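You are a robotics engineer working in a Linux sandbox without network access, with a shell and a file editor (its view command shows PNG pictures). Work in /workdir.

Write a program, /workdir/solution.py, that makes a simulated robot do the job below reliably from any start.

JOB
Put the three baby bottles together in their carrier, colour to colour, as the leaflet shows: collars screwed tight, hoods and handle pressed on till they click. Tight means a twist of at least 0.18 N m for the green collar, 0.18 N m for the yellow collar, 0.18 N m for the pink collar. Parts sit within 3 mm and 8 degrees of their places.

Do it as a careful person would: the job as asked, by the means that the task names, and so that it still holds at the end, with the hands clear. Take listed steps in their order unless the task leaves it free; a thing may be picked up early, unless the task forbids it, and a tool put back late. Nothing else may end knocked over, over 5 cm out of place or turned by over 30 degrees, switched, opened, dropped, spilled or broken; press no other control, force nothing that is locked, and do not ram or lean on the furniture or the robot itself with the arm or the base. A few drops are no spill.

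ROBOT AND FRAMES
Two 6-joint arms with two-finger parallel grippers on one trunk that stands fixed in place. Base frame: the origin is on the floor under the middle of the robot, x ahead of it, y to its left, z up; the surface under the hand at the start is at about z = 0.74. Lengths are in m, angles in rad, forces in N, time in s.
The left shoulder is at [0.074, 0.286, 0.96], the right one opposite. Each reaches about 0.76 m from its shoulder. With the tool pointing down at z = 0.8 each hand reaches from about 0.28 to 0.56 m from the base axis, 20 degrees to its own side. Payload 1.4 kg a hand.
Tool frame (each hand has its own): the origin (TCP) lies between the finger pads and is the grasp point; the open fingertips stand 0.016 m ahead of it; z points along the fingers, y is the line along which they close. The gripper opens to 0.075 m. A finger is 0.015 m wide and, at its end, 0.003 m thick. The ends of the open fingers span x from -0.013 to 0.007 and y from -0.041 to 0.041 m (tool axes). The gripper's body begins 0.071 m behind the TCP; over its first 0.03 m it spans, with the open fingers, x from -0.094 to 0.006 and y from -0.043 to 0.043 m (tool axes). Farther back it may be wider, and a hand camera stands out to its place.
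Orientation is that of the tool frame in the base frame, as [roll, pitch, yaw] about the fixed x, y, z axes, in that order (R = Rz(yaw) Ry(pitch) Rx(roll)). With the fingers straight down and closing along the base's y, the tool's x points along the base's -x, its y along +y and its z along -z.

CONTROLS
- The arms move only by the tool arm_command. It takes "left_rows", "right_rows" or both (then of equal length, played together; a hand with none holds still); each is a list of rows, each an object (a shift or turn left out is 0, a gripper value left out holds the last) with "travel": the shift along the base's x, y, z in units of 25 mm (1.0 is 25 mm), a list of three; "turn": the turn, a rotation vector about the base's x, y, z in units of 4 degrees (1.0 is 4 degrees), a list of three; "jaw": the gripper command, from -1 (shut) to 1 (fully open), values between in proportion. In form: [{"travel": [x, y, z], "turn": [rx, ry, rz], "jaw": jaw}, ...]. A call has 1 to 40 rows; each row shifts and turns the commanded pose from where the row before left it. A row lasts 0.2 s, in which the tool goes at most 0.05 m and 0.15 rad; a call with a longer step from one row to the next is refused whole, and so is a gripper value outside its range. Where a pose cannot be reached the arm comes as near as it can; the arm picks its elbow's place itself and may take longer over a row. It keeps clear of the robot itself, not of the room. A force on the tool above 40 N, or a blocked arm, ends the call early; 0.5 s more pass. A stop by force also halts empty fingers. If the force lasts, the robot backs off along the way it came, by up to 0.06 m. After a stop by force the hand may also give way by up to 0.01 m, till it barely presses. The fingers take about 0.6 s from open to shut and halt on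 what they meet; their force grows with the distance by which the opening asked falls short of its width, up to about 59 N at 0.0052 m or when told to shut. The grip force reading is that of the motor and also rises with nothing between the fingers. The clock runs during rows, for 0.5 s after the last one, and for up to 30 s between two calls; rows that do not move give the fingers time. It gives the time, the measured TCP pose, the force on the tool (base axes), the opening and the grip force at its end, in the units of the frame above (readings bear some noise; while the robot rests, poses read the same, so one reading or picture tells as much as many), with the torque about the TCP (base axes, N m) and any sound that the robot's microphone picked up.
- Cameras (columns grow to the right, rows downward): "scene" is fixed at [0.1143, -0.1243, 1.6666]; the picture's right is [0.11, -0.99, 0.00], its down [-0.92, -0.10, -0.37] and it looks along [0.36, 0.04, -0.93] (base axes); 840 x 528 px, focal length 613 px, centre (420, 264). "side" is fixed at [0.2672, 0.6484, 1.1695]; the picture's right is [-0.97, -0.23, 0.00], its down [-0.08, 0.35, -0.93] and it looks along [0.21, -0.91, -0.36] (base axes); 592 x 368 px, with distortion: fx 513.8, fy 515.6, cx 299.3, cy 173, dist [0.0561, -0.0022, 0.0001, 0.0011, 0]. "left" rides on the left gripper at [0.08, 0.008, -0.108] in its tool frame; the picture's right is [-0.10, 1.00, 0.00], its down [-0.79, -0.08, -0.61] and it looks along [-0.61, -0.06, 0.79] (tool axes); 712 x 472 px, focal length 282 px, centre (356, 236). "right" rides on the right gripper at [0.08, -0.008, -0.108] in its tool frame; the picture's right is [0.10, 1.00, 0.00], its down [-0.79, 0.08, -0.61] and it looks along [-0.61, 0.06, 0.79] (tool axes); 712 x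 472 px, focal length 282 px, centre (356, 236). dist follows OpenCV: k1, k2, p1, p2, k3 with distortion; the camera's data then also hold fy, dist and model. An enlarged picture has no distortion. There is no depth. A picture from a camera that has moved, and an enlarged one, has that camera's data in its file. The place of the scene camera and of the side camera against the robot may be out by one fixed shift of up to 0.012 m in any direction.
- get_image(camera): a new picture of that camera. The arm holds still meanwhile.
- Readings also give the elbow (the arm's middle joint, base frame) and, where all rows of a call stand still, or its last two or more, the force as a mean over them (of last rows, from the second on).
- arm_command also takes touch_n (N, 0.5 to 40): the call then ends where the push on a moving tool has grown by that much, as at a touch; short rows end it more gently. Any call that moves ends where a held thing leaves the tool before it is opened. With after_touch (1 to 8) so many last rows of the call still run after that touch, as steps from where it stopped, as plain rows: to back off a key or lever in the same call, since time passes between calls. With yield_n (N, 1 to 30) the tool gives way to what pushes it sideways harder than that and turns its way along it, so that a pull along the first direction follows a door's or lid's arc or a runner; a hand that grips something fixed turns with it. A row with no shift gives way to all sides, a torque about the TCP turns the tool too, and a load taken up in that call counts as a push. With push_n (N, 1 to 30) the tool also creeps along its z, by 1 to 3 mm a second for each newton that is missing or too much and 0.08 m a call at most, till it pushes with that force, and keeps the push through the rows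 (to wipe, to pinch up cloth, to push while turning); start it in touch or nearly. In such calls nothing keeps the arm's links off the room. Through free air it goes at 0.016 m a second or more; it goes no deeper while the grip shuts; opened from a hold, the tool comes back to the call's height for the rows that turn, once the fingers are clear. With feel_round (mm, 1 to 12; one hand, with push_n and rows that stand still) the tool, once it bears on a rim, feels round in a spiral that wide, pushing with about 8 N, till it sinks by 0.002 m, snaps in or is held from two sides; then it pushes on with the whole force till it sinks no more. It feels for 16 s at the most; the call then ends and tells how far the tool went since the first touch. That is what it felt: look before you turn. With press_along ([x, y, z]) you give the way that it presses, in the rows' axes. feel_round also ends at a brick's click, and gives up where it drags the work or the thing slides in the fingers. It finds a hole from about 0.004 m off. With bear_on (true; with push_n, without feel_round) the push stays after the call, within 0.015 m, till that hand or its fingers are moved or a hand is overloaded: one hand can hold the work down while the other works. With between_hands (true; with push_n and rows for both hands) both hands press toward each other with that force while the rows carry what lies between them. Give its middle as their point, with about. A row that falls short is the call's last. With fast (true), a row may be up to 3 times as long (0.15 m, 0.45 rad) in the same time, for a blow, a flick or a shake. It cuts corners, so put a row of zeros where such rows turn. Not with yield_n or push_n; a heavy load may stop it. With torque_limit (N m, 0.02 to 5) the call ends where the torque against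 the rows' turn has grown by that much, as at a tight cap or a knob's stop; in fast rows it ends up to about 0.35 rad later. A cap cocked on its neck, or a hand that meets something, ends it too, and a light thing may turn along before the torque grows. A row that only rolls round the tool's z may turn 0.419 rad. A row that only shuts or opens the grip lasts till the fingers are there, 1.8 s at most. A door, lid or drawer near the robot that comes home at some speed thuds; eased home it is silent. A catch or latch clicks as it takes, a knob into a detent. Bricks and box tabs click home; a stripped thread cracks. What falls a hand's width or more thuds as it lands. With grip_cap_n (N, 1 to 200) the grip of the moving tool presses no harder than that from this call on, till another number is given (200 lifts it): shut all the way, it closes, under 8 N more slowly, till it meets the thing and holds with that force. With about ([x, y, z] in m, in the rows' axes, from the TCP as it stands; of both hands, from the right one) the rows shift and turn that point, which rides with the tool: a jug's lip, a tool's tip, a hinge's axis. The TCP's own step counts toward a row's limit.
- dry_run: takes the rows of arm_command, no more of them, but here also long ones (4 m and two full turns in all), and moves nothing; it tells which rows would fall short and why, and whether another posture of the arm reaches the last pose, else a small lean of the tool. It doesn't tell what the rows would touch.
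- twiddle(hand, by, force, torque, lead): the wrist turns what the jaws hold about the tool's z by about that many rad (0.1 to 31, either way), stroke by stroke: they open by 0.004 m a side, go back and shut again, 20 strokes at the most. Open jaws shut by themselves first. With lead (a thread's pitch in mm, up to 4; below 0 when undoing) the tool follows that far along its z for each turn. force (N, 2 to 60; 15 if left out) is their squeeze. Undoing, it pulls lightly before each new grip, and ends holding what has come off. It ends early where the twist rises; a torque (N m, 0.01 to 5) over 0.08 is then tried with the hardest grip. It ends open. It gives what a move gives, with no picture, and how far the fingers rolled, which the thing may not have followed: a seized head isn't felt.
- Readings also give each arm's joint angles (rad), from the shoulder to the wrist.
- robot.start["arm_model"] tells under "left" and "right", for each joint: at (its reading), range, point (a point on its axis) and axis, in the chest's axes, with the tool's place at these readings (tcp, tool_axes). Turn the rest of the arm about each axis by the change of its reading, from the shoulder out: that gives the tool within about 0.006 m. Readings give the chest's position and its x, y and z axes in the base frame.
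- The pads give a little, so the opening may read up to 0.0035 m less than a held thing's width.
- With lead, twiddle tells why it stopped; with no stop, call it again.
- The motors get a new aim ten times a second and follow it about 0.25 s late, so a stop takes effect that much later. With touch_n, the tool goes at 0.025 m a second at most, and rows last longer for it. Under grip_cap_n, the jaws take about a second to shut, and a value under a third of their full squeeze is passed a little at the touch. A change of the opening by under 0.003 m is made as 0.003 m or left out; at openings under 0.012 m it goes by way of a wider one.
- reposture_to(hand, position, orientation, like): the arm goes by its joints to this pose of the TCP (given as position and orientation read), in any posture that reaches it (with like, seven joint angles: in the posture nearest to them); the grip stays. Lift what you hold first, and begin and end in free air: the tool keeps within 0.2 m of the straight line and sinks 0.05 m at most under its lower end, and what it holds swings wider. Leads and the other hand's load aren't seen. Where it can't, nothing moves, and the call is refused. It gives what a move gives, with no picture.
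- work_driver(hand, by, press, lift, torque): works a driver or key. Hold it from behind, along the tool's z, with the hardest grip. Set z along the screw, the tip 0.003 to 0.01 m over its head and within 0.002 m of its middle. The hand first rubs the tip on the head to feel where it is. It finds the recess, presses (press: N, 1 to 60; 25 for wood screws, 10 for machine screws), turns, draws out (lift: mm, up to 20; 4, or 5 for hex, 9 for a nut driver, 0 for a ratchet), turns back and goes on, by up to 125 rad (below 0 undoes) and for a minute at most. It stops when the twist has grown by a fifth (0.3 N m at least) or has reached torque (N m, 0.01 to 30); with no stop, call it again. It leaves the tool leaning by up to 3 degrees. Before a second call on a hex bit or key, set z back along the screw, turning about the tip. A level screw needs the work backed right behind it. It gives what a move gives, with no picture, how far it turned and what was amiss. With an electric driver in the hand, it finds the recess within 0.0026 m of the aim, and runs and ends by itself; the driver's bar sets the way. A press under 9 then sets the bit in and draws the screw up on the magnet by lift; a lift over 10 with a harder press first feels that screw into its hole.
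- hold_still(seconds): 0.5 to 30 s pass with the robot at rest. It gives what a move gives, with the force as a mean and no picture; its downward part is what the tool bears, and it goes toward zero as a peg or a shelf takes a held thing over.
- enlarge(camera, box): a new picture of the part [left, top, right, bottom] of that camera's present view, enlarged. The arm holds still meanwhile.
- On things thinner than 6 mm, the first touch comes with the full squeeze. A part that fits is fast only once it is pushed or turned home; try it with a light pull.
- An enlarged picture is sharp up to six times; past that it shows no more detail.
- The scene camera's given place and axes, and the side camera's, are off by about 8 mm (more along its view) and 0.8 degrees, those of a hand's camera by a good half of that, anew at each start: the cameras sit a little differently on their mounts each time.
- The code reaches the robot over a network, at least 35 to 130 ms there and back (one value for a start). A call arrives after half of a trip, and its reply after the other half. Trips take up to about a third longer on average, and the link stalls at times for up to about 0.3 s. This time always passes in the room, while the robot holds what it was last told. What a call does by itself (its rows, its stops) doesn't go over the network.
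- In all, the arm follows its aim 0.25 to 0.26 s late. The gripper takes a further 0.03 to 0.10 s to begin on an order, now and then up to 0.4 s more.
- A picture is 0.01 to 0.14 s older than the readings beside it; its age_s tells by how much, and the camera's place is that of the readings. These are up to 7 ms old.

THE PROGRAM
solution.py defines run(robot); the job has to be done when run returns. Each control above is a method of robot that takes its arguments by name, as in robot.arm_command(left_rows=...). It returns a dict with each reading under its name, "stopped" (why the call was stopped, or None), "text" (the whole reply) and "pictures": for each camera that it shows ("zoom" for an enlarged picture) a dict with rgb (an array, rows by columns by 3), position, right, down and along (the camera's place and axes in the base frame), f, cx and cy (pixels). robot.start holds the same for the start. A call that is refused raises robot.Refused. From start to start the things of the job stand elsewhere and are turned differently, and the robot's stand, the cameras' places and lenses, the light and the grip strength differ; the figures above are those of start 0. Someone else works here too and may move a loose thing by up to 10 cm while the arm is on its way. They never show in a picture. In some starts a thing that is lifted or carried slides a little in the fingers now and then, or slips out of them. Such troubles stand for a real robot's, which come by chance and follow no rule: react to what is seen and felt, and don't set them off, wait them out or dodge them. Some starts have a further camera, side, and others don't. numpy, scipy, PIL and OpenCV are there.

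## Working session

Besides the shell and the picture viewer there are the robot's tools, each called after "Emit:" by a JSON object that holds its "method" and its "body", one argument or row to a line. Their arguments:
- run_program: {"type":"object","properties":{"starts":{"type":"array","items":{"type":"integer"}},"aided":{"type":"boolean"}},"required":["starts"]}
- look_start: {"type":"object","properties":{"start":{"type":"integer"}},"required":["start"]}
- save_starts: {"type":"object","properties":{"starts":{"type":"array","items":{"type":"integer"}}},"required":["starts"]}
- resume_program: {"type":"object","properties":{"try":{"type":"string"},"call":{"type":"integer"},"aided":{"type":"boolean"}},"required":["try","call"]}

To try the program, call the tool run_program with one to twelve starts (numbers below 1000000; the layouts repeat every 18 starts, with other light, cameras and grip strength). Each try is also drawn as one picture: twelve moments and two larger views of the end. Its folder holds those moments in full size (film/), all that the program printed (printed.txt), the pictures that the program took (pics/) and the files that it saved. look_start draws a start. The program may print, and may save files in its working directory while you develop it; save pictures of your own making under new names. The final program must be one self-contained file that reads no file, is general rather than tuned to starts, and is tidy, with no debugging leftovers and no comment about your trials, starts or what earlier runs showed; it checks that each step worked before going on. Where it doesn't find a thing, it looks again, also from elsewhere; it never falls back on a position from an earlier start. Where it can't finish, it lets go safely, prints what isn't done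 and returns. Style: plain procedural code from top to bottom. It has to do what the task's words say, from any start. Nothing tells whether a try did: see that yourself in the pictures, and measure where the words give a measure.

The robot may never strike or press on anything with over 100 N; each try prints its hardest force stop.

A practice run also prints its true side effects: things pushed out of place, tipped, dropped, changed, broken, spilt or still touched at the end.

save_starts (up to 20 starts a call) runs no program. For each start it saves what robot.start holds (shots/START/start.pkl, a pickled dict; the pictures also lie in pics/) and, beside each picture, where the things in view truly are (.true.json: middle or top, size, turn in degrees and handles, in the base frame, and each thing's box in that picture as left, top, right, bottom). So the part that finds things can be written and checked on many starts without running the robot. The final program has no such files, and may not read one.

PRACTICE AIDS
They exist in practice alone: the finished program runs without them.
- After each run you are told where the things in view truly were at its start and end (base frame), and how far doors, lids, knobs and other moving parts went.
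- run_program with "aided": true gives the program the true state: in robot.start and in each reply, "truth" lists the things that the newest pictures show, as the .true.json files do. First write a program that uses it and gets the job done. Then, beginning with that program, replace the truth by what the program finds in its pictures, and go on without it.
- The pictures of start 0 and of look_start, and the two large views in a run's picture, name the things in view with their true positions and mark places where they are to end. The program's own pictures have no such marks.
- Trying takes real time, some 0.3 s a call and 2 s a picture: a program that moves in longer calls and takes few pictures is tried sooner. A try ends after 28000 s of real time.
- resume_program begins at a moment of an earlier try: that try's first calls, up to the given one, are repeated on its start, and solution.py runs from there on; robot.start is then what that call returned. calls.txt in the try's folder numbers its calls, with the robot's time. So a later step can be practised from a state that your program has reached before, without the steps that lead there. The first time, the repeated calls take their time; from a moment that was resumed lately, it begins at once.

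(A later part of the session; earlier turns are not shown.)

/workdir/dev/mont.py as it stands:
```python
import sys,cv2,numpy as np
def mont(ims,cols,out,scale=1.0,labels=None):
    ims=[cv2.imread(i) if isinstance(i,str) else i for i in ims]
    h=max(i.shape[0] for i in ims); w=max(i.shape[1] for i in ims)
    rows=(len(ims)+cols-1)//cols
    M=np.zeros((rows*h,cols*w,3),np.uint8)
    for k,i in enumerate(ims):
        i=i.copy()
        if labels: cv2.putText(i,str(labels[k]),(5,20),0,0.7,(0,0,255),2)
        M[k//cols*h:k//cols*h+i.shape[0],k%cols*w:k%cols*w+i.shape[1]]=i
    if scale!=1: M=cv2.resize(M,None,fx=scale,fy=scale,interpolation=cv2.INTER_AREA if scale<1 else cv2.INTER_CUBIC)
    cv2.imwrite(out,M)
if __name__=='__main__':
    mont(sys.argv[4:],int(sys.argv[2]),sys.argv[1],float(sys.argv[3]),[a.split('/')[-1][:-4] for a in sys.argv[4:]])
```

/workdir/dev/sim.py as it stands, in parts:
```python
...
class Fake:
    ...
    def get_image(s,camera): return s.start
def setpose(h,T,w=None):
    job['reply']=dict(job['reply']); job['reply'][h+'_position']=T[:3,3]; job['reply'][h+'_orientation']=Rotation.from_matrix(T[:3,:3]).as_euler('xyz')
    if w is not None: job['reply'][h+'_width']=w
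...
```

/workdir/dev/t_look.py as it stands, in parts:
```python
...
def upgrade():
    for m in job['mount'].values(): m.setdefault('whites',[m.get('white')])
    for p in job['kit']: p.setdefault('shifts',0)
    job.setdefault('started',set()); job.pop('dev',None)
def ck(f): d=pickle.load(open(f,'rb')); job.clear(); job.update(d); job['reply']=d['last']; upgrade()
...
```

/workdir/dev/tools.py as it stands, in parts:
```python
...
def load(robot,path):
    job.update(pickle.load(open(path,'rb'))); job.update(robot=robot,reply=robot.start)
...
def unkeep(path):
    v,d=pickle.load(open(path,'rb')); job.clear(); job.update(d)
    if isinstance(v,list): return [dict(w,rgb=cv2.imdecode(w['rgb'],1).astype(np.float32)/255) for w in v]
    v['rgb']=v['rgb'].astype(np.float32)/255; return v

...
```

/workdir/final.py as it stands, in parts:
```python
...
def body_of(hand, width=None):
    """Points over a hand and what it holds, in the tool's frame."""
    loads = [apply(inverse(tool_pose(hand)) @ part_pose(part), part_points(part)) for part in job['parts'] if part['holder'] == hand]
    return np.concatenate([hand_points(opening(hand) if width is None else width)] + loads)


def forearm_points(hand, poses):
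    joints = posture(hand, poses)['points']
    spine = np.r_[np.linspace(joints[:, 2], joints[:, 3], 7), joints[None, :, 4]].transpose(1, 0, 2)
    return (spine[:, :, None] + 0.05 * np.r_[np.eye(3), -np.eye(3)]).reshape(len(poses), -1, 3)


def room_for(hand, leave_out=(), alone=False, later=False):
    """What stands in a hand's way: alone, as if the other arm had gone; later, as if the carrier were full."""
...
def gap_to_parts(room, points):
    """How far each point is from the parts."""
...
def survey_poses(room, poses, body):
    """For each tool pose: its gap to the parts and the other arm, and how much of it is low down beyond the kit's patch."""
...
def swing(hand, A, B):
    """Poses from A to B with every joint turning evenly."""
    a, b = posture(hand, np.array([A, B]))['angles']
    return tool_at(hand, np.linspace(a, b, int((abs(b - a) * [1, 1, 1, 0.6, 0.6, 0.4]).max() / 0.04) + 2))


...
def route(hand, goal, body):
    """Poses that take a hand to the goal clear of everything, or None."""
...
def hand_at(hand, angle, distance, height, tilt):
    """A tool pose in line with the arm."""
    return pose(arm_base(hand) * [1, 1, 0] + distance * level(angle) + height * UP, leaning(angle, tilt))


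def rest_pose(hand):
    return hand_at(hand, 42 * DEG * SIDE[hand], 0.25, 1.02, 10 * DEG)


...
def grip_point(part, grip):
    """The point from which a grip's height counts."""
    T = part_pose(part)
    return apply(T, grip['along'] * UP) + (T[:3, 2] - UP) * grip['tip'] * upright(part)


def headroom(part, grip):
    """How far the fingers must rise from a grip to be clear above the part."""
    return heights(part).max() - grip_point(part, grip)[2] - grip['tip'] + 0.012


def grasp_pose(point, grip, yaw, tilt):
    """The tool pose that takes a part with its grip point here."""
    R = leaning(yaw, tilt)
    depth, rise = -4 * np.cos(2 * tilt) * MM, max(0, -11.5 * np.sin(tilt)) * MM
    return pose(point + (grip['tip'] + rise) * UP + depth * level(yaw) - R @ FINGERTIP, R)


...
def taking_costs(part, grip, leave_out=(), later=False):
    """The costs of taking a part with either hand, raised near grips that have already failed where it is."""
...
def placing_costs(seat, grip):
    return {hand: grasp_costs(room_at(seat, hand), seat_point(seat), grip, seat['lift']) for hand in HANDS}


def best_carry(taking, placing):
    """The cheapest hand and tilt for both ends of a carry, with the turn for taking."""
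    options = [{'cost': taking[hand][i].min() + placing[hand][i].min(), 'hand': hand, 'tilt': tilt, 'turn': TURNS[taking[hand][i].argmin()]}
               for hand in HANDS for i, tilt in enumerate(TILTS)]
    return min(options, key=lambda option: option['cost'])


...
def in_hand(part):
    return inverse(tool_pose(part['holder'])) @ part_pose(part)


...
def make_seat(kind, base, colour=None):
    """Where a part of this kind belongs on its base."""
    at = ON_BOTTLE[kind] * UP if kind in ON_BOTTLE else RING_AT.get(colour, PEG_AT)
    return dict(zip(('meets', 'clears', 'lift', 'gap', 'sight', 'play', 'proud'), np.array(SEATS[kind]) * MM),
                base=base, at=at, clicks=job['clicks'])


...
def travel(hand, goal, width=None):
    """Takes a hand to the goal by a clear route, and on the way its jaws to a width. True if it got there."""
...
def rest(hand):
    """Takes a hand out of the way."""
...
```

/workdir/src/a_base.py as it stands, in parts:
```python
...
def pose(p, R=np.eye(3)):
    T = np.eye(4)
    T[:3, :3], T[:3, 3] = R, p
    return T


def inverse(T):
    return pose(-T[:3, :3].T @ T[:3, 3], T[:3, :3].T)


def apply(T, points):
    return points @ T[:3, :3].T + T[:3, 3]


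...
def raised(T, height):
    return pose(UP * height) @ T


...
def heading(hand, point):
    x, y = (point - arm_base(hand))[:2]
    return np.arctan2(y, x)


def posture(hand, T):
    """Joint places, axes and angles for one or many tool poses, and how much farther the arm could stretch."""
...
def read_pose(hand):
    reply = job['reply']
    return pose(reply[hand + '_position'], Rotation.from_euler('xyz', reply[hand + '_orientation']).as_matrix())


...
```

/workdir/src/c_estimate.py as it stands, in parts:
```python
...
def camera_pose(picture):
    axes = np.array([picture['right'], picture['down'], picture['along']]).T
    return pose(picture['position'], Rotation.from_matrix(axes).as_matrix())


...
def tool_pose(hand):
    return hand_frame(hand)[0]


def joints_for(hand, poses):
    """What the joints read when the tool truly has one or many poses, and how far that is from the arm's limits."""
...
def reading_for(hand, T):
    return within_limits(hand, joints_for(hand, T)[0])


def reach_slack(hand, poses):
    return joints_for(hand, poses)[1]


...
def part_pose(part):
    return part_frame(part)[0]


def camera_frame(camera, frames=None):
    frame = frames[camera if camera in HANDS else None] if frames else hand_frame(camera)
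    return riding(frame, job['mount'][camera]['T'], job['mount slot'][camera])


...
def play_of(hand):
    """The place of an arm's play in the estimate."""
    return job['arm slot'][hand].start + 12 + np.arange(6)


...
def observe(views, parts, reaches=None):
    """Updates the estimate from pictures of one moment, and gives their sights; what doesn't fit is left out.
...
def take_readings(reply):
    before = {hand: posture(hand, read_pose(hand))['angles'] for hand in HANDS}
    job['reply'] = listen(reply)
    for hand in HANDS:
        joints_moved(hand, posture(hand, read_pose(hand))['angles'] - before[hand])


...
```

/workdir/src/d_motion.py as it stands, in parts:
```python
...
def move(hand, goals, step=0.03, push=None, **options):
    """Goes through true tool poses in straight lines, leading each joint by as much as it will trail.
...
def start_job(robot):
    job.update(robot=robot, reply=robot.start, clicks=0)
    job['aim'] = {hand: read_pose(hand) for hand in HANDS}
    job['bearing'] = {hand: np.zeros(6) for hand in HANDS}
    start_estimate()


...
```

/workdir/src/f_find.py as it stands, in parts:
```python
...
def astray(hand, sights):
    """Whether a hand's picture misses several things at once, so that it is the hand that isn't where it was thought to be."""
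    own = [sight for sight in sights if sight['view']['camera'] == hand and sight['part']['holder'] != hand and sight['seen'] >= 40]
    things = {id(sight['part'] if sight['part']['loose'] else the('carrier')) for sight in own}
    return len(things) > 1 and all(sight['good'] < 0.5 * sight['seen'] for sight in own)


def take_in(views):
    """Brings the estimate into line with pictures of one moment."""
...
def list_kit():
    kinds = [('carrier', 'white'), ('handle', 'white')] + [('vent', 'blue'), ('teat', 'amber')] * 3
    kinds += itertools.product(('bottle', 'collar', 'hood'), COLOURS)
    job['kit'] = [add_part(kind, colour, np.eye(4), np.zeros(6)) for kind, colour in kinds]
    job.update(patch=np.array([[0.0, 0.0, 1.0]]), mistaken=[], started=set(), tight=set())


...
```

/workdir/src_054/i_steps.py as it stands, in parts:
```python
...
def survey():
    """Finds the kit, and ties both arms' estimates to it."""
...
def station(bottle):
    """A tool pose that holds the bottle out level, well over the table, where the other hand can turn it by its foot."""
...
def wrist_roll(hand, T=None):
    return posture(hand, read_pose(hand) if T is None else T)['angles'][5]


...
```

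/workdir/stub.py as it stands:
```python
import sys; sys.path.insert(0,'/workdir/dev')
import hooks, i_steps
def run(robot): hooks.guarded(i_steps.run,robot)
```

View /workdir/view/a.png

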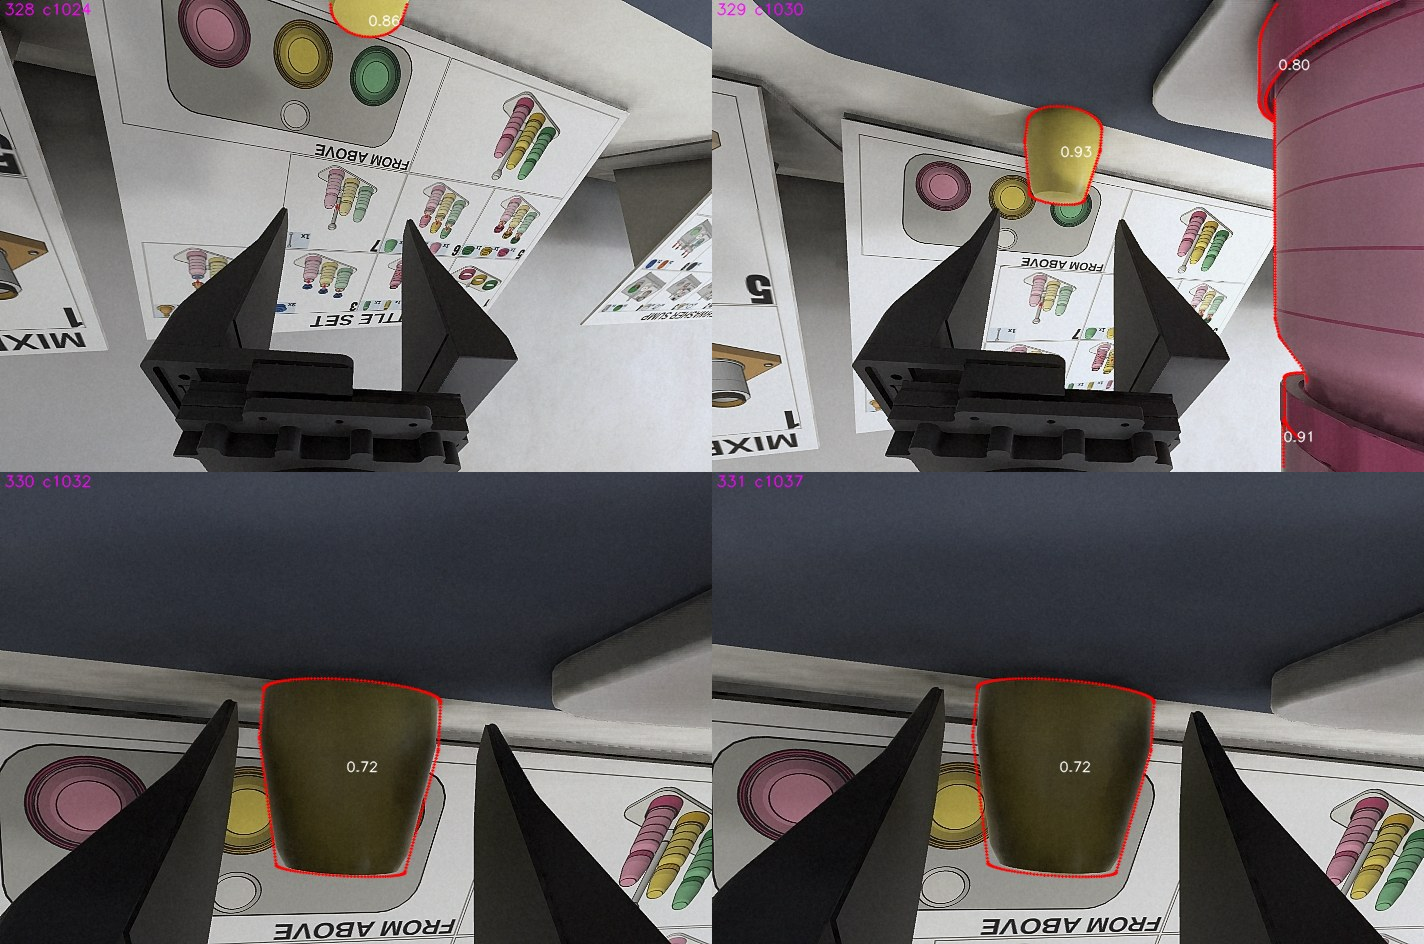

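```bash
cd /workdir; cat dev/t_astray.py; ls runs/056_start118/pics | grep -v true | sort -n | awk -F_ '$1>1070 && $1<1100' | tr '\n' ' '; sed -n 1020,1030p runs/056_start118/calls.txt
```

```text
from t_look import *
from tools import unkeep,draw
for f in sys.argv[1:]:
    vs=unkeep('/workdir/runs/'+f); upgrade(); job['dev']=lambda *a,**k: print('  ',a) if a else None
    take_in(vs); print(f,[(p['kind'][:2],p['per']) for p in job['parts'] if p['seen']])
1072_zoom.json 1072_zoom.png 1073_zoom.json 1073_zoom.png 1076_zoom.json 1076_zoom.png 1077_zoom.json 1077_zoom.png 1082_zoom.json 1082_zoom.png 1083_zoom.json 1083_zoom.png 1087_right.json 1087_right.png 1091_right.json 1091_right.png 1093_right.json 1093_right.png 1095_zoom.json 1095_zoom.png 1020 1570.0 s enlarge
1021 1575.6 s arm_command
1022 1576.8 s arm_command
1023 1580.8 s arm_command
1024 1580.8 s get_image
1025 1584.3 s arm_command
1026 1586.1 s arm_command
1027 1587.6 s arm_command
1028 1587.8 s get_image
1029 1588.8 s hold_still
1030 1588.9 s get_image
```

```bash
cd /workdir/dev; sed -n 1,40p t_look.py; cat > t_118.py <<'E'
from t_look import *
import json,PIL.Image as I
run='/workdir/runs/056_start118/'
d=pickle.load(open(run+'c1020.pkl','rb')); job.update(d); job['reply']=dict(d['last'])
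def setr(h,T):
    r=dict(job['reply']); r[h+'_position']=T[:3,3]; r[h+'_orientation']=Rotation.from_matrix(T[:3,:3]).as_euler('xyz'); r[h+'_width']=.066; take_readings(r)
setr('left',reading_for('left',rest_pose('left')))
for name in sys.argv[1:]:
    j=json.load(open(run+f'pics/{name}.json')); setr('right',camera_pose(j)@inverse(job['mount']['right']['T']))
    white=np.median(job['mount']['right']['whites'],axis=0); rgb=np.array(I.open(run+f'pics/{name}.png'))[...,:3]
    v={'camera':'right','T':camera_frame('right')[0],'f':j['f'],'centre':np.array([j['cx'],j['cy']])-.5,'rgb':np.minimum(rgb/(255*white),1/white.max()).astype(np.float32)}
    print(name,posture('right',read_pose('right'))['angles'],tool_pose('right')[:3,3],np.degrees(np.arccos(-tool_pose('right')[2,2])))
    for k in range(2):
        if k: job['P'][play_of('right'),play_of('right')]+=(5*JITTER)**2
        x,P=job['x'].copy(),job['P'].copy()
        s=observe([v],job['parts']); print([(q['part']['name'],q['seen'],q['good']) for q in s],astray('right',s),tool_pose('right')[:3,3],job['x'][play_of('right')]*1e3)
    job.update(x=x,P=P)
E
python3 t_118.py 1087_right; python3 t_118.py 1093_right
```

```text
from sim import *
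import os,re
def upgrade():
    for m in job['mount'].values(): m.setdefault('whites',[m.get('white')])
    for p in job['kit']: p.setdefault('shifts',0)
    job.setdefault('started',set()); job.pop('dev',None)
def ck(f): d=pickle.load(open(f,'rb')); job.clear(); job.update(d); job['reply']=d['last']; upgrade()
if __name__=='__main__':
 for run in sorted(glob.glob('/workdir/runs/049*')):
  for c in re.findall(r'<over c(\d+)>',open(run+'/log.txt').read()):
    ck(f'{run}/c{c}.pkl'); p=[p for p in job['parts'] if p['holder']][0]; h=p['holder']; o=OTHER[h]
    if p['kind'] not in sys.argv[1].split(','): continue
    if p['kind'] in('handle','bottle'): seat=make_seat(p['kind'],the('carrier'),p['colour'])
    else: seat=make_seat(p['kind'],min([b for b in job['parts'] if b['kind']=='bottle'],key=lambda b:np.linalg.norm((part_pose(b)-part_pose(p))[:2,3])))
    mid=seat_point(seat)+seat['meets']*UP; pts=mid+block(*[(-10,0,10)]*3); parts=[p,seat['base']]
    old=tool_pose(o); oldyaw=np.arctan2(*tool_pose(h)[1::-1,2]); setpose(o,rest_pose(o))
    y=best_yaw(p,GRIPS[p['kind']],seat); T=hold_pose(in_hand(p),seat_point(seat)+(seat['clears']+.018)*UP,y); setpose(h,reading_for(h,T))
    t=time.time(); L=best_lookout(o,parts,mid); t=time.time()-t
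    ah=unit((mid-camera_frame(h)[0][:3,3])*[1,1,0])
    def d(T): return f"hid {hidden_shares(o,T[None],pts,parts)[0]:.2f} asd {np.linalg.norm(np.cross((T@job['mount'][o]['T'])[:3,2],ah)):.2f} q{np.degrees(posture(o,T)['angles'][3:]).round().astype(int)} d{np.linalg.norm(T[:3,3]-mid):.2f}"
    print(run[-2:],c,p['kind'][:2],h[0],f"yaw {(oldyaw-heading(h,mid))/DEG:.0f}->{(y-heading(h,mid))/DEG:.0f}",'old',d(old),'| new',d(L[0]) if L else None,'%.1fs'%t)
1087_right [ 0.25  1.31  0.49  0.54  0.03 -0.05] [ 0.71 -0.12  0.84] 49.858432377605595
[('yellow hood', 134, np.int64(27)), ('pink bottle', 171, np.int64(0))] True [ 0.71 -0.12  0.84] [-0.26  0.1  -0.01 -1.47 -0.64  0.25]
[('yellow hood', 44, np.int64(39))] False [ 0.72 -0.12  0.89] [ -2.45 -39.63 -27.79 -26.4   -0.64   0.94]
1093_right [ 0.25  1.34  0.53  0.53  0.02 -0.05] [ 0.7  -0.12  0.81] 46.75280862336971
[('yellow hood', 123, np.int64(48)), ('white carrier', 102, np.int64(28)), ('pink bottle', 159, np.int64(13))] True [ 0.7  -0.12  0.81] [-0.26  0.1  -0.01 -1.44 -0.64  0.25]
[('yellow hood', 118, np.int64(109)), ('white carrier', 119, np.int64(100)), ('pink bottle', 169, np.int64(152))] False [ 0.69 -0.12  0.81] [  5.19 -16.79  16.19  39.44  -6.8  -31.44]
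```

```bash
cd /workdir/dev; cat ../runs/056_start118/pics/1087_right.json; echo; cat > t_118b.py <<'E'
from t_look import *
import i_steps as S
ck('/workdir/runs/056_start118/c1020.pkl')
setpose('left',reading_for('left',rest_pose('left')))
p=the('hood','yellow'); g=GRIPS['hood']; c=taking_costs(p,g); pl=placing_costs(make_seat('hood',the('bottle','yellow')),g); carry=best_carry(c,pl); print(carry,carry['tilt']/DEG)
print(np.round(c['right'][8:16,4:10],1))
pt=grip_point(p,g); G=raised(grasp_pose(pt,g,heading('right',pt)+carry['turn'],carry['tilt']),headroom(p,g)+.013)
print(tool_pose('right')[:3,3]); way=route('right',G,body_of('right',g['open'])); room=room_for('right')
for T in way:
    pts=apply(T,body_of('right',g['open'])); gp=gap_to_parts(room,pts); i=gp.argmin()
    print(T[:3,3].round(3),'gap %.1f'%(gp.min()*1e3),(body_of('right',g['open'])[i]*1e3).round(),pts[i].round(3),posture('right',reading_for('right',T))['angles'].round(2), 'fore %.0f'%(gap_to_parts(room,forearm_points('right',T[None])).min()*1e3))
E
python3 t_118b.py; sed -n 125,176p ../runs/056_start118/log.txt | grep -v creep | cut -c1-170
```

```text
{"position": [0.5828, -0.1787, 0.8478], "right": [-0.3682, 0.9254, -0.0903], "down": [0.0744, 0.1261, 0.9892], "along": [0.9268, 0.3575, -0.1152], "f": 281.6, "cx": 356.0, "cy": 236.0, "age_s": 0.09}
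{'cost': np.float64(5.092063073291614), 'hand': 'right', 'tilt': np.float64(0.8377580409572782), 'turn': np.float64(0.0)} 48.0
[[inf inf inf inf inf inf]
 [inf inf inf inf inf inf]
 [inf inf inf inf inf inf]
 [inf inf inf 3.9 inf inf]
 [inf inf inf inf inf inf]
 [inf inf inf inf inf inf]
 [inf inf inf inf inf inf]
 [inf inf inf inf inf inf]]
[ 0.45 -0.19  0.92]
[ 0.45 -0.19  0.95] gap 41.5 [  7. -31.  -7.] [ 0.46 -0.22  0.95] [ 0.2   0.27  1.68  0.76  0.26 -0.45] fore 50
[ 0.45 -0.19  0.98] gap 50.0 [-94. -46. -66.] [ 0.52 -0.2   1.09] [ 0.2   0.26  1.57  0.89  0.26 -0.45] fore 50
[ 0.49 -0.18  0.98] gap 50.0 [-94. -46. -66.] [ 0.55 -0.19  1.09] [ 0.21  0.38  1.43  0.86  0.23 -0.39] fore 50
[ 0.53 -0.17  0.98] gap 50.0 [-94. -46. -66.] [ 0.58 -0.19  1.09] [ 0.21  0.5   1.29  0.83  0.2  -0.33] fore 50
[ 0.56 -0.16  0.97] gap 50.0 [-94. -46. -66.] [ 0.61 -0.18  1.08] [ 0.22  0.62  1.14  0.8   0.16 -0.28] fore 50
[ 0.6  -0.15  0.96] gap 42.4 [ 7. 34. 16.] [ 0.59 -0.12  0.94] [ 0.23  0.75  0.99  0.78  0.13 -0.22] fore 50
[ 0.63 -0.14  0.95] gap 33.3 [ 7. 34. 16.] [ 0.62 -0.11  0.94] [ 0.23  0.86  0.86  0.76  0.1  -0.17] fore 50
[ 0.65 -0.14  0.94] gap 39.9 [  7.  39. -10.] [ 0.63 -0.1   0.94] [ 0.24  0.98  0.7   0.74  0.07 -0.12] fore 50
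[ 0.68 -0.13  0.92] gap 41.5 [  7.  47. -29.] [ 0.65 -0.09  0.94] [ 0.25  1.15  0.47  0.76  0.03 -0.06] fore 50
[ 0.69 -0.13  0.9 ] gap 29.4 [  7.  55. -48.] [ 0.63 -0.09  0.93] [ 0.25  1.17  0.53  0.67  0.03 -0.06] fore 50
[ 0.69 -0.13  0.88] gap 24.0 [  7.  55. -62.] [ 0.63 -0.09  0.92] [ 0.25  1.2   0.55  0.63  0.03 -0.05] fore 50
[ 0.69 -0.13  0.86] gap 21.5 [  7.  46. -98.] [ 0.61 -0.1   0.92] [ 0.25  1.23  0.56  0.59  0.03 -0.05] fore 50
[ 0.7  -0.12  0.85] gap 18.6 [   7.   46. -101.] [ 0.61 -0.1   0.91] [ 0.25  1.26  0.55  0.57  0.03 -0.05] fore 50
[ 0.7  -0.12  0.84] gap 18.6 [   7.   46. -101.] [ 0.61 -0.1   0.9 ] [ 0.25  1.3   0.53  0.55  0.03 -0.05] fore 50
[ 0.7  -0.12  0.82] gap 16.8 [   7.   46. -101.] [ 0.61 -0.1   0.89] [ 0.25  1.33  0.51  0.54  0.03 -0.05] fore 50
204s c106 t138 == next pink bottle [ 0.706 -0.011] right 4.7 <bottle c106>
204s c106 t138 travel left [0.246 0.467 1.02 ] (1, np.float64(0.47027559335781344)) 11
207s c107 t144 travel right [ 0.697 -0.015  0.891] (8, np.float64(0.3523383431311932)) 9
209s c109 t147  [v33 right te0.00/39 bo0.28/206]
210s c110 t147 drifted right [-2.5 -0.7 -9.3]
212s c112 t148  [v34 right bo0.32/282]
213s c112 t148   refit pink bottle 0.32 [v35 right bo0.33/302]
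214s c112 t148 travel left [0.523 0.166 0.885] (3, np.float64(0.5198752124101993)) 13
217s c114 t153  [v36 left bo0.90/345 ca0.96/27 bo0.88/313]
219s c116 t155  [v37 right bo0.66/337]
220s c116 t155   refit pink bottle 0.93 [v38 right bo0.93/348]
224s c120 t163  [v39 right bo0.94/347]
224s c120 t163 at pink bottle right tilt 60 turn 0 miss [-1.064  0.648  0.514] [ 0.047 -0.132 -1.074] 0.94
228s c123 t167  [v40 right ho0.00/57 ca0.38/8]
228s c123 t167 held [51.7  0.2 45. ] [0.9 0.1] 0.0460 0.96
229s c123 t167 travel right [ 0.558 -0.081  0.852] (61, np.float64(0.9176050083400293)) 12
233s c124 t170 travel left [0.469 0.067 0.83 ] (11, np.float64(0.3877800007789746)) 5
239s c127 t172  [v41 left ve0.99/82 ho0.83/6 ve0.96/163 bo0.28/303 co0.99/149 bo0.00/23 ca0.14/461 bo0.93/199]
239s c127 t172  [v42 right bo0.46/189 bo0.17/98 ca0.12/506]
240s c127 t172   refit white carrier 0.13 [v43 left ve0.99/82 ho0.83/6 ve0.96/163 bo0.28/303 co0.99/149 bo0.00/23 ca0.16/450 bo0.93/199]
240s c127 t172   refit white carrier 0.13 [v44 right bo0.46/189 bo0.17/98 ca0.26/509]
242s c127 t172   refit white carrier 0.13 [v45 left ve0.99/82 ho0.83/6 ve0.96/163 bo0.28/303 co0.99/149 bo0.00/23 ca0.20/430 bo0.93/199]
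242s c127 t172   refit white carrier 0.13 [v46 right bo0.46/189 bo0.17/98 ca0.31/485]
242s c127 t172   refit white carrier 0.91 [v47 left ve0.99/82 ho0.83/6 ve0.96/163 bo0.28/303 co0.99/149 bo0.00/23 ca0.90/476 bo0.93/199]
243s c127 t172   refit white carrier 0.91 [v48 right bo0.46/189 bo0.17/98]
243s c127 t172  <over c127>
248s c129 t177   home [ -4.2  -1.1 -13.6]
250s c130 t179   home [-0.704 -0.48  -1.189]
251s c131 t180   home [-0.709 -0.558 -1.183]
252s c132 t181   home [-0.319 -0.814 -0.868]
253s c133 t182   home [0.007 0.013 0.522]
253s c133 t182   pre [-0.  -0.   3.5]
255s c135 t182  [v49 left ve1.00/85 ho0.87/114 bo0.76/108 bo0.00/27 ca0.99/375 bo0.95/147]
255s c135 t182  [v50 right ho0.81/130 ho0.79/115 bo0.85/100 ca0.96/485 bo0.97/202]
255s c135 t182   off [0.3 1.3 3.9] 0.1 True 0.96 0.97
255s c135 t182   home [-0.259 -1.261  0.077]
257s c136 t184   home [-0.269 -0.521  0.34 ]
258s c137 t184   home [-0.13   0.187  0.281]
258s c137 t184   pre [ 0.1 -0.2  3.7]
260s c139 t184  [v51 left ve0.97/86 ho0.85/112 bo0.81/108 bo0.00/26 ca0.99/368 bo0.95/151]
260s c139 t184  [v52 right ho0.82/132 ho0.81/113 bo0.84/96 ca0.96/481 bo0.98/202]
260s c139 t184   off [0.2 0.2 3.7] 0.6 True 0.97 0.97
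264s c142 t187  [v53 left ve1.00/86 ho0.87/116 bo0.84/80 co1.00/27 bo0.10/41 ca0.94/506 bo1.00/62]
264s c142 t187  [v54 right ho0.77/128 ho0.73/105 bo0.75/65 ca0.91/471 bo0.94/81]
264s c142 t187 lowered 0.8 [-1.6, -1.1, 2.5]
268s c145 t189  [v55 left ve0.96/85 ho0.85/116 bo0.82/80 co1.00/27 bo0.05/41 ca0.94/505 bo0.97/62]
268s c145 t189  [v56 right ho0.72/130 ho0.74/104 bo0.85/60 ca0.92/469 bo0.98/125]
268s c145 t189 sits pink bottle 0.9 -0.0 0.1 0.98 TRUE [0.591, -0.078] z0.747 y-14.0 t0
270s c146 t192 == next blue vent [ 0.458 -0.104] left 1.2 <vent c146>
```

```bash
cd /workdir/dev; cat >> t_118b.py <<'E'
pickle.dump((tool_pose('right'),way,job['x'][job['arm slot']['right']]),open('/workdir/dev/way118.pkl','wb'))
E
python3 t_118b.py >/dev/null; cat > /workdir/src/x_way.py <<'E'
from i_steps import *
import pickle
def run(robot):
    start_job(robot); list_kit(); T0,way,x=pickle.load(open('/workdir/dev/way118.pkl','rb')); job['x'][job['arm slot']['right']]=x
    np.set_printoptions(precision=3,suppress=True,linewidth=170)
    def show(t): r=job['reply']; print(t,r['t'],tool_pose('right')[:3,3],np.array(r['right_joint angles']),r['right_ft_force'],r['stopped'],[l for l in r['text'].splitlines() if 'short' in l or 'row' in l])
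    rest('left')
    for k in range(2):
        move('right',[T0],0.03); show('at T0')
        move('right',way,0.045); show('end')
        for i in range(3):
            p=robot.get_image(camera='right')['pictures']['right']; print('   pic',p['position'],p.get('age_s'))
        take_readings(robot.hold_still(seconds=.5)); show('held')
        p=robot.get_image(camera='right')['pictures']['right']; print('   pic',p['position'])
        take_readings(robot.hold_still(seconds=.5)); show('held')
        move('right',way[::-1],0.045); show('back')
E
cd /workdir; cp stub.py solution.py; sed -i 's/i_steps/x_way/g' solution.py
```

```text
(no output)
```

Emit:
{"method": "run_program", "body": {
  "starts": [118],
  "aided": true
}}

```text
start 118: the program ran to its end; ended at 26 s after 22 calls; force stops 0; side effects: bb handle on the floor; picture: runs/057_start118/film.png
truly, at the start (base frame, m): bottle carrier middle [0.584, -0.011, 0.753], turned -88.0 degrees; green baby bottle middle [0.527, 0.159, 0.796], turned 83.0 degrees; vent insert middle [0.453, -0.111, 0.749], turned -17.0 degrees; bottle teat middle [0.51, 0.232, 0.758], turned -42.0 degrees; yellow baby bottle middle [0.345, 0.16, 0.796], turned -157.0 degrees; vent insert middle [0.524, -0.169, 0.749], turned -134.0 degrees; bottle teat middle [0.434, 0.187, 0.758], turned -14.0 degrees; pink baby bottle middle [0.7, -0.019, 0.796], turned 6.0 degrees; vent insert middle [0.322, -0.061, 0.749], turned 89.0 degrees; bottle teat middle [0.632, 0.152, 0.758], turned -156.0 degrees; green collar middle [0.448, -0.025, 0.749], turned 6.0 degrees; green hood middle [0.616, -0.175, 0.763], turned 90.0 degrees; yellow collar middle [0.373, 0.037, 0.749], turned -91.0 degrees; yellow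 hood middle [0.703, -0.129, 0.763], turned -8.0 degrees; pink collar middle [0.466, 0.054, 0.749], turned 67.0 degrees; pink hood middle [0.384, -0.16, 0.763], turned -43.0 degrees
truly, at the end (base frame, m): bottle carrier middle [0.584, -0.011, 0.753], turned -88.0 degrees; green baby bottle middle [0.527, 0.159, 0.796], turned 83.0 degrees; vent insert middle [0.453, -0.111, 0.749], turned -17.0 degrees; bottle teat middle [0.51, 0.232, 0.758], turned -42.0 degrees; yellow baby bottle middle [0.345, 0.16, 0.796], turned -157.0 degrees; vent insert middle [0.524, -0.169, 0.749], turned -134.0 degrees; bottle teat middle [0.434, 0.187, 0.758], turned -14.0 degrees; pink baby bottle middle [0.7, -0.019, 0.796], turned 6.0 degrees; vent insert middle [0.322, -0.061, 0.749], turned 89.0 degrees; bottle teat middle [0.632, 0.152, 0.758], turned -156.0 degrees; green collar middle [0.448, -0.025, 0.749], turned 6.0 degrees; green hood middle [0.616, -0.175, 0.763], turned 90.0 degrees; yellow collar middle [0.373, 0.037, 0.749], turned -91.0 degrees; yellow hood middle [0.703, -0.129, 0.763], turned -8.0 degrees; pink collar middle [0.466, 0.054, 0.749], turned 67.0 degrees; pink hood middle [0.384, -0.16, 0.763], turned -43.0 degrees
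at T0 5.3 [ 0.451 -0.186  0.924] [ 0.202  0.297  0.     1.763  0.665  1.312 -0.443] [-0.7, -1.6, 0.7] None []
end 8.9 [ 0.708 -0.121  0.837] [ 0.251  1.337  0.     0.468  0.536  1.546 -0.054] [4.1, 0.7, 1.3] None []
   pic [ 0.585 -0.178  0.842] 0.097
   pic [ 0.585 -0.178  0.842] 0.09
   pic [ 0.584 -0.178  0.842] 0.113
held 10.3 [ 0.706 -0.122  0.833] [ 0.251  1.337  0.     0.476  0.536  1.546 -0.054] [3.3, 0.6, 2.6] None []
   pic [ 0.583 -0.179  0.839]
held 11.5 [ 0.706 -0.122  0.833] [ 0.251  1.337  0.     0.476  0.536  1.546 -0.054] [3.9, 0.7, 1.2] None []
back 15.1 [ 0.447 -0.188  0.937] [ 0.202  0.286  0.     1.717  0.74   1.318 -0.456] [-2.7, 0.6, 1.5] None []
at T0 15.8 [ 0.447 -0.188  0.916] [ 0.201  0.297  0.     1.792  0.644  1.311 -0.45 ] [-4.2, -0.8, 0.5] None []
end 19.9 [ 0.694 -0.127  0.793] [ 0.25   1.459  0.     0.335  0.646  1.55  -0.056] [6.4, 1.2, -1.7] stopped in row 15 (right hand): the arm was blocked; the commanded pose is now the measured one ['stopped in row 15 (right hand): the arm was blocked; the commanded pose is now the measured one']
   pic [ 0.571 -0.183  0.811] 0.109
   pic [ 0.57  -0.183  0.811] 0.113
   pic [ 0.57  -0.183  0.81 ] 0.106
held 21.2 [ 0.699 -0.125  0.806] [ 0.25   1.433  0.     0.354  0.625  1.55  -0.056] [6.0, 1.2, -1.2] None []
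   pic [ 0.577 -0.181  0.821]
held 22.3 [ 0.699 -0.125  0.806] [ 0.25   1.433  0.     0.354  0.625  1.55  -0.056] [5.3, 1.4, -1.0] None []
back 26.4 [ 0.457 -0.186  0.961] [ 0.192  0.255  0.     1.682  0.737  1.295 -0.447] [-5.7, -1.1, -4.0] stopped in row 15 (right hand): the arm was blocked; the commanded pose is now the measured one ['stopped in row 15 (right hand): the arm was blocked; the commanded pose is now the measured one']
real 21s calls 22 cpu 1 rss 97
```

```bash
cd /workdir; ls runs/057_start118/pics | grep png | sort -n | tr '\n' ' '; python3 -c "
import sys,glob; sys.path.insert(0,'dev')
from mont import mont
f=sorted(glob.glob('runs/057_start118/pics/*right.png'))[-8:]
mont([f[0],f[3],f[4],f[7],'runs/056_start118/pics/1087_right.png','runs/056_start118/pics/1091_right.png'],3,'view/a.png',.7)"; cat runs/057_start118/calls.txt
```

```text
000_left.png 000_right.png 000_scene.png 000_side.png 001_scene.png 002_left.png 003_right.png 008_right.png 009_right.png 010_right.png 013_right.png 019_right.png 020_right.png 021_right.png 024_right.png 1 0.1 s get_image
2 0.2 s get_image
3 0.2 s get_image
4 2.5 s arm_command
5 5.3 s arm_command
6 8.9 s arm_command
7 8.9 s get_image
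8 9.0 s get_image
9 9.3 s get_image
10 10.3 s hold_still
11 10.4 s get_image
12 11.5 s hold_still
13 15.1 s arm_command
14 15.8 s arm_command
15 19.9 s arm_command
16 20.0 s get_image
17 20.0 s get_image
18 20.1 s get_image
19 21.2 s hold_still
20 21.2 s get_image
21 22.3 s hold_still
22 26.4 s arm_command
```

View /workdir/view/a.png

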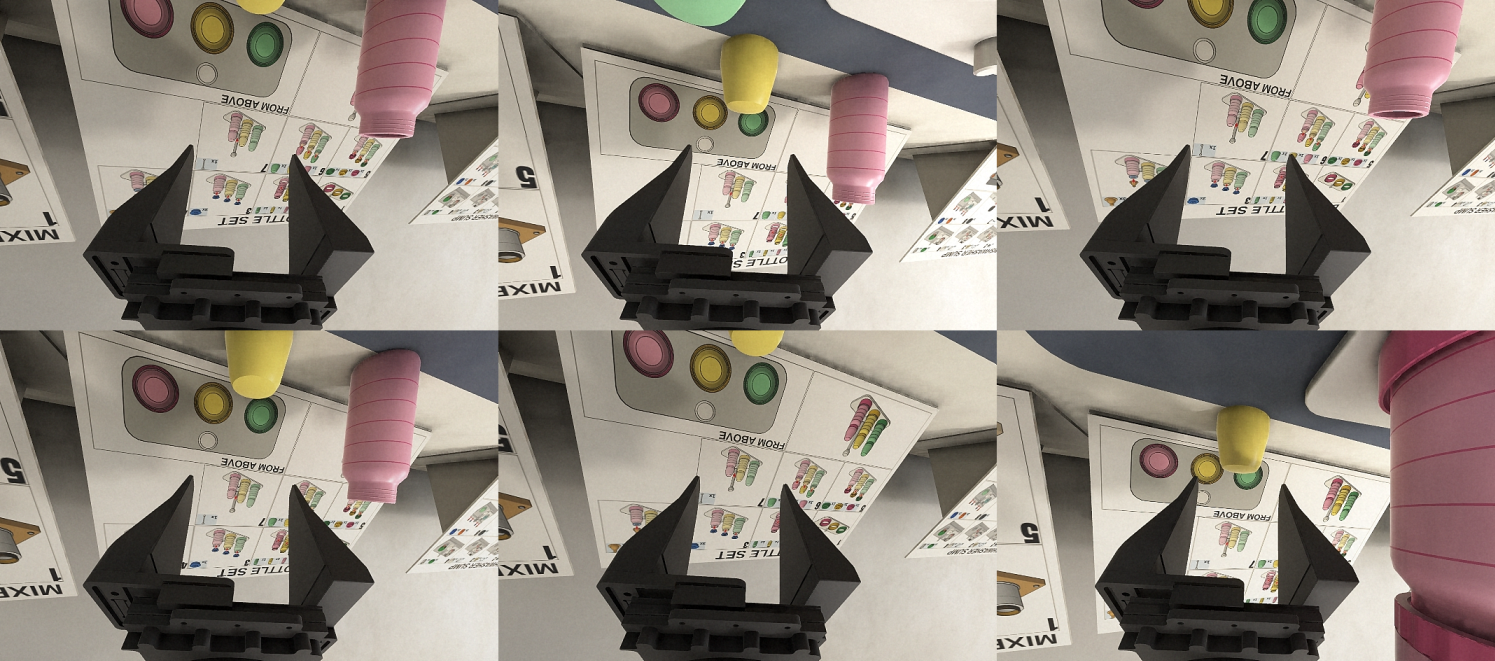

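```bash
cd /workdir; python3 -c "
import sys,glob; sys.path.insert(0,'dev')
from mont import mont
f=sorted(glob.glob('runs/057_start118/pics/*right.png'))[-8:]
mont(f,4,'view/a.png',.5)"
```

```text
(no output)
```

View /workdir/view/a.png

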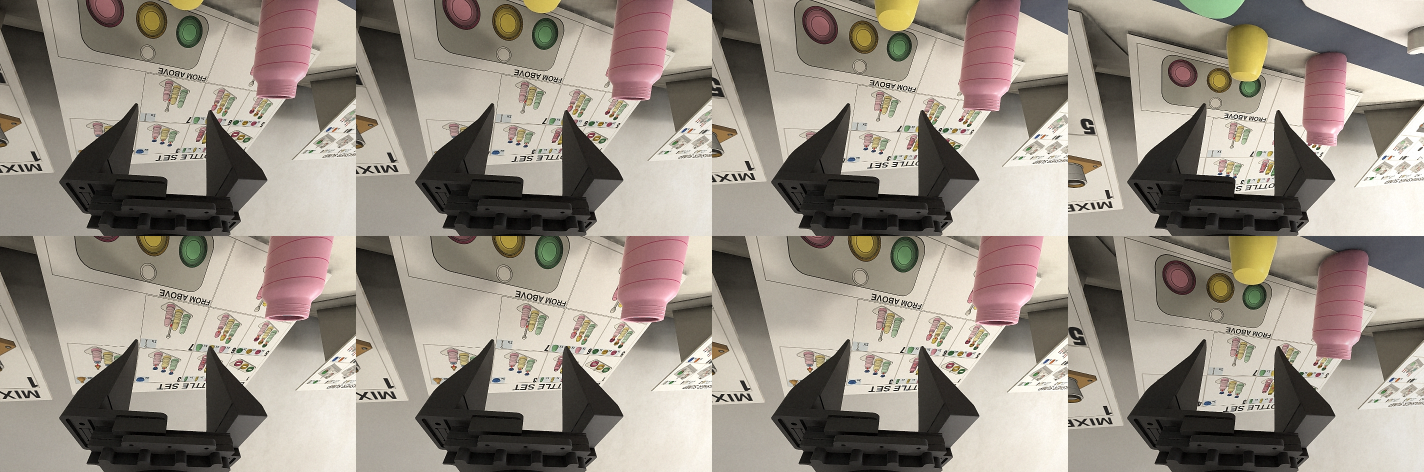

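```bash
cat > /workdir/src/x_way.py <<'E'
from i_steps import *
import pickle
def flow(a,b):
    a,b=(cv2.cvtColor(p['rgb'],cv2.COLOR_RGB2GRAY) for p in(a,b))
    s=cv2.SIFT_create(600); m=np.ones_like(a)*255; m[200:,130:590]=0
    (ka,da),(kb,db)=s.detectAndCompute(a,m),s.detectAndCompute(b,m)
    g=[x for x,y in cv2.BFMatcher().knnMatch(da,db,2) if x.distance<.7*y.distance]
    return np.median([np.subtract(ka[x.queryIdx].pt,kb[x.trainIdx].pt) for x in g],0).round(1).tolist() if g else None
def run(robot):
    start_job(robot); list_kit(); survey()
    np.set_printoptions(precision=3,suppress=True,linewidth=170)
    a=heading('right',np.array([.703,-.129,0]))
    def trial(name,r,z,tilt,go):
        travel('right',hand_at('right',a,.5,.99,30*DEG)); robot.hold_still(seconds=1)
        G=hand_at('right',a,r,z,tilt*DEG); go(G); R=job['reply']
        ps=[robot.get_image(camera='right')['pictures']['right']]
        for i in range(3):
            take_readings(robot.hold_still(seconds=.5)); ps.append(robot.get_image(camera='right')['pictures']['right'])
        print(name,r,z,tilt,'slack %.1f'%(1e3*reach_slack('right',G[None])[0]),np.array(R['right_joint angles'])[[1,3,4]],R['stopped'],[flow(p,ps[-1]) for p in ps[:-1]],((np.array(ps[0]['position'])-ps[-1]['position'])*1e3).round(1),((G-tool_pose('right'))[:3,3]*1e3).round(1))
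    fast=lambda G: travel('right',G)
    for r in (.55,.6,.63,.65,.665): trial('travel',r,.83,48,fast)
    def slow(G):
        way=route('right',G,body_of('right')); move('right',way,.012)
    trial('slow',.665,.83,48,slow)
    def direct(G): move('right',swing('right',tool_pose('right'),G)[1:],.045)
    trial('swing',.665,.86,48,direct)
    trial('travel',.68,.83,60,fast)
    trial('travel',.6,.83,25,fast)
E
```

```text
(no output)
```

Emit:
{"method": "run_program", "body": {
  "starts": [118],
  "aided": true
}}

```text
start 118: the program ran to its end; ended at 119 s after 121 calls; force stops 0; side effects: none; picture: runs/058_start118/film.png
truly, at the start (base frame, m): bottle carrier middle [0.584, -0.011, 0.753], turned -88.0 degrees; green baby bottle middle [0.527, 0.159, 0.796], turned 83.0 degrees; vent insert middle [0.453, -0.111, 0.749], turned -17.0 degrees; bottle teat middle [0.51, 0.232, 0.758], turned -42.0 degrees; yellow baby bottle middle [0.345, 0.16, 0.796], turned -157.0 degrees; vent insert middle [0.524, -0.169, 0.749], turned -134.0 degrees; bottle teat middle [0.434, 0.187, 0.758], turned -14.0 degrees; pink baby bottle middle [0.7, -0.019, 0.796], turned 6.0 degrees; vent insert middle [0.322, -0.061, 0.749], turned 89.0 degrees; bottle teat middle [0.632, 0.152, 0.758], turned -156.0 degrees; green collar middle [0.448, -0.025, 0.749], turned 6.0 degrees; green hood middle [0.616, -0.175, 0.763], turned 90.0 degrees; yellow collar middle [0.373, 0.037, 0.749], turned -91.0 degrees; yellow hood middle [0.703, -0.129, 0.763], turned -8.0 degrees; pink collar middle [0.466, 0.054, 0.749], turned 67.0 degrees; pink hood middle [0.384, -0.16, 0.763], turned -43.0 degrees
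truly, at the end (base frame, m): bottle carrier middle [0.584, -0.011, 0.753], turned -88.0 degrees; green baby bottle middle [0.527, 0.159, 0.796], turned 83.0 degrees; vent insert middle [0.453, -0.111, 0.749], turned -17.0 degrees; bottle teat middle [0.51, 0.232, 0.758], turned -42.0 degrees; yellow baby bottle middle [0.345, 0.16, 0.796], turned -157.0 degrees; vent insert middle [0.524, -0.169, 0.749], turned -134.0 degrees; bottle teat middle [0.434, 0.187, 0.758], turned -14.0 degrees; pink baby bottle middle [0.7, -0.019, 0.796], turned 6.0 degrees; vent insert middle [0.322, -0.061, 0.749], turned 89.0 degrees; bottle teat middle [0.632, 0.152, 0.758], turned -156.0 degrees; green collar middle [0.448, -0.025, 0.749], turned 6.0 degrees; green hood middle [0.616, -0.175, 0.763], turned 90.0 degrees; yellow collar middle [0.373, 0.037, 0.749], turned -91.0 degrees; yellow hood middle [0.703, -0.129, 0.763], turned -8.0 degrees; pink collar middle [0.466, 0.054, 0.749], turned 67.0 degrees; pink hood middle [0.384, -0.16, 0.763], turned -43.0 degrees
travel 0.55 0.83 48 slack 116.6 [0.752 1.602 0.009] None [[0.1, -1.1], [0.0, -0.3], [-0.0, -0.2]] [ 0.6 -0.2  0.6] [-1.5 -1.6 -1.3]
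travel 0.6 0.83 48 slack 67.1 [0.92  1.279 0.155] None [[0.0, -0.6], [-0.0, -0.4], [0.0, -0.2]] [0.2 0.1 0.2] [-0.8 -1.2 -4.9]
travel 0.63 0.83 48 slack 37.4 [1.049 1.035 0.3  ] None [[0.1, 0.2], [0.1, 0.1], [0.0, 0.0]] [-0.1  0.  -0.1] [ 5.6  1.4 -0.4]
travel 0.65 0.83 48 slack 17.6 [1.157 0.789 0.412] None [[0.2, -1.9], [0.0, -0.0], [0.0, -0.0]] [-0.1 -0.3 -0.1] [  1.1   0.7 -11.3]
travel 0.665 0.83 48 slack 2.7 [1.3   0.557 0.555] None [[4.9, -32.7], [0.0, -0.4], [-0.0, -0.1]] [0.2 0.  3.9] [12.2  4.3 15.3]
slow 0.665 0.83 48 slack 2.7 [1.314 0.518 0.562] None [[-0.5, -39.2], [0.2, -0.3], [0.1, -0.2]] [-1.8 -0.5  0.9] [4.6 0.4 1.5]
swing 0.665 0.86 48 slack -4.2 [1.353 0.267 0.752] stopped in row 15 (right hand): the arm was blocked; the commanded pose is now the measured one [[7.0, -49.9], [0.1, -1.3], [0.0, 0.1]] [ 1.  -0.3 -1.9] [  6.6   2.1 -12.1]
travel 0.68 0.83 60 slack 27.5 [1.178 0.904 0.098] None [[-0.1, -0.2], [-0.0, -0.1], [-0.0, -0.1]] [0.  0.3 0.5] [ 4.5  1.3 -2.5]
c114 NO ROUTE right [ 0.64  -0.146  0.83 ] (2, np.float64(0.37358261510834834)) None
travel 0.6 0.83 25 slack -26.2 [0.672 0.979 1.058] None [[0.0, 0.4], [0.0, 0.2], [0.0, 0.1]] [ 0.   0.  -0.2] [ 100.2   26.5 -147.8]
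real 106s calls 121 cpu 13 rss 241
```

```bash
cd /workdir/dev; cat > t_st.py <<'E'
from t_look import *
from tools import unkeep
import i_steps as S
for f in sys.argv[1:]:
    vs=unkeep('/workdir/runs/'+f); upgrade(); take_in(vs)
    b=[p for p in job['parts'] if p['holder']][0]; hand=b['holder']; t=OTHER[hand]
    spin = min((pose(np.zeros(3), rot(UP * angle)) for angle in np.arange(0, 360, 5) * DEG), key=lambda spin: abs(S.wrist_roll(t, part_pose(b) @ spin)))
    def goal(back, turn=-S.ROLL_LIMIT):
        T = part_pose(b) @ pose((0.012 - back) * UP) @ spin
        return T @ pose(np.zeros(3), rot(UP * (turn - S.wrist_roll(t, T))))
    job.pop('st',None); G=S.station(b); print(f,job['st'],'planned foot',(G@in_hand(b))[:3,3],(G@in_hand(b))[:3,2],'is',part_pose(b)[:3,3],part_pose(b)[:3,2])
    print(' offsets',job['x'][job['arm slot'][t]][:6])
    for back in (.09,.06,.04,0):
        T=goal(back); print(' ',back,joints_for(t,T[None]),survey_poses(room_for(t),T[None],body_of(t,.075))[0])
E
python3 t_st.py 056_start120/k_155.pkl $(cd ../runs; grep -B2 "NO ROUTE" 056_start113/log.txt | grep -o "\[v[0-9]*" | tr -d '[v' | sed 's/.*/056_start113\/k_&.pkl/')
```

```text
056_start120/k_155.pkl (np.float64(-0.08070162120448245), 0.32, -0.06, 1.22, 60, 12, np.float64(0.04376022351362872), np.float64(0.04129837879551755)) planned foot [ 0.32 -0.06  1.22] [0.49 0.85 0.21] is [ 0.33 -0.06  1.22] [0.47 0.85 0.22]
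 offsets [ 0.    0.01 -0.01 -0.01 -0.03 -0.  ]
  0.09 (array([[ 0.36, -0.89,  2.72, -0.54,  0.71, -1.82]]), array([0.03])) [-0.01]
  0.06 (array([[ 0.48, -0.77,  2.65, -0.57,  0.6 , -1.8 ]]), array([0.03])) [0.01]
  0.04 (array([[ 0.54, -0.68,  2.6 , -0.6 ,  0.54, -1.79]]), array([0.04])) [-0.]
  0 (array([[ 0.64, -0.52,  2.49, -0.64,  0.45, -1.77]]), array([0.04])) [-0.01]
056_start113/k_146.pkl (np.float64(-0.07937550588508155), 0.32, -0.06, 1.1, 60, 0, np.float64(0.03419794871266817), np.float64(0.030624494114918466)) planned foot [ 0.32 -0.06  1.1 ] [ 0.5   0.87 -0.  ] is [ 0.32 -0.06  1.1 ] [0.5  0.86 0.03]
 offsets [ 0.    0.01  0.   -0.13  0.01  0.03]
  0.09 (array([[ 0.4 , -0.8 ,  2.9 , -0.46,  0.63, -1.78]]), array([0.02])) [-0.01]
  0.06 (array([[ 0.51, -0.62,  2.84, -0.58,  0.53, -1.78]]), array([0.03])) [0.]
  0.04 (array([[ 0.56, -0.51,  2.8 , -0.65,  0.47, -1.78]]), array([0.03])) [-0.]
  0 (array([[ 0.64, -0.32,  2.69, -0.73,  0.39, -1.77]]), array([0.04])) [-0.01]
```

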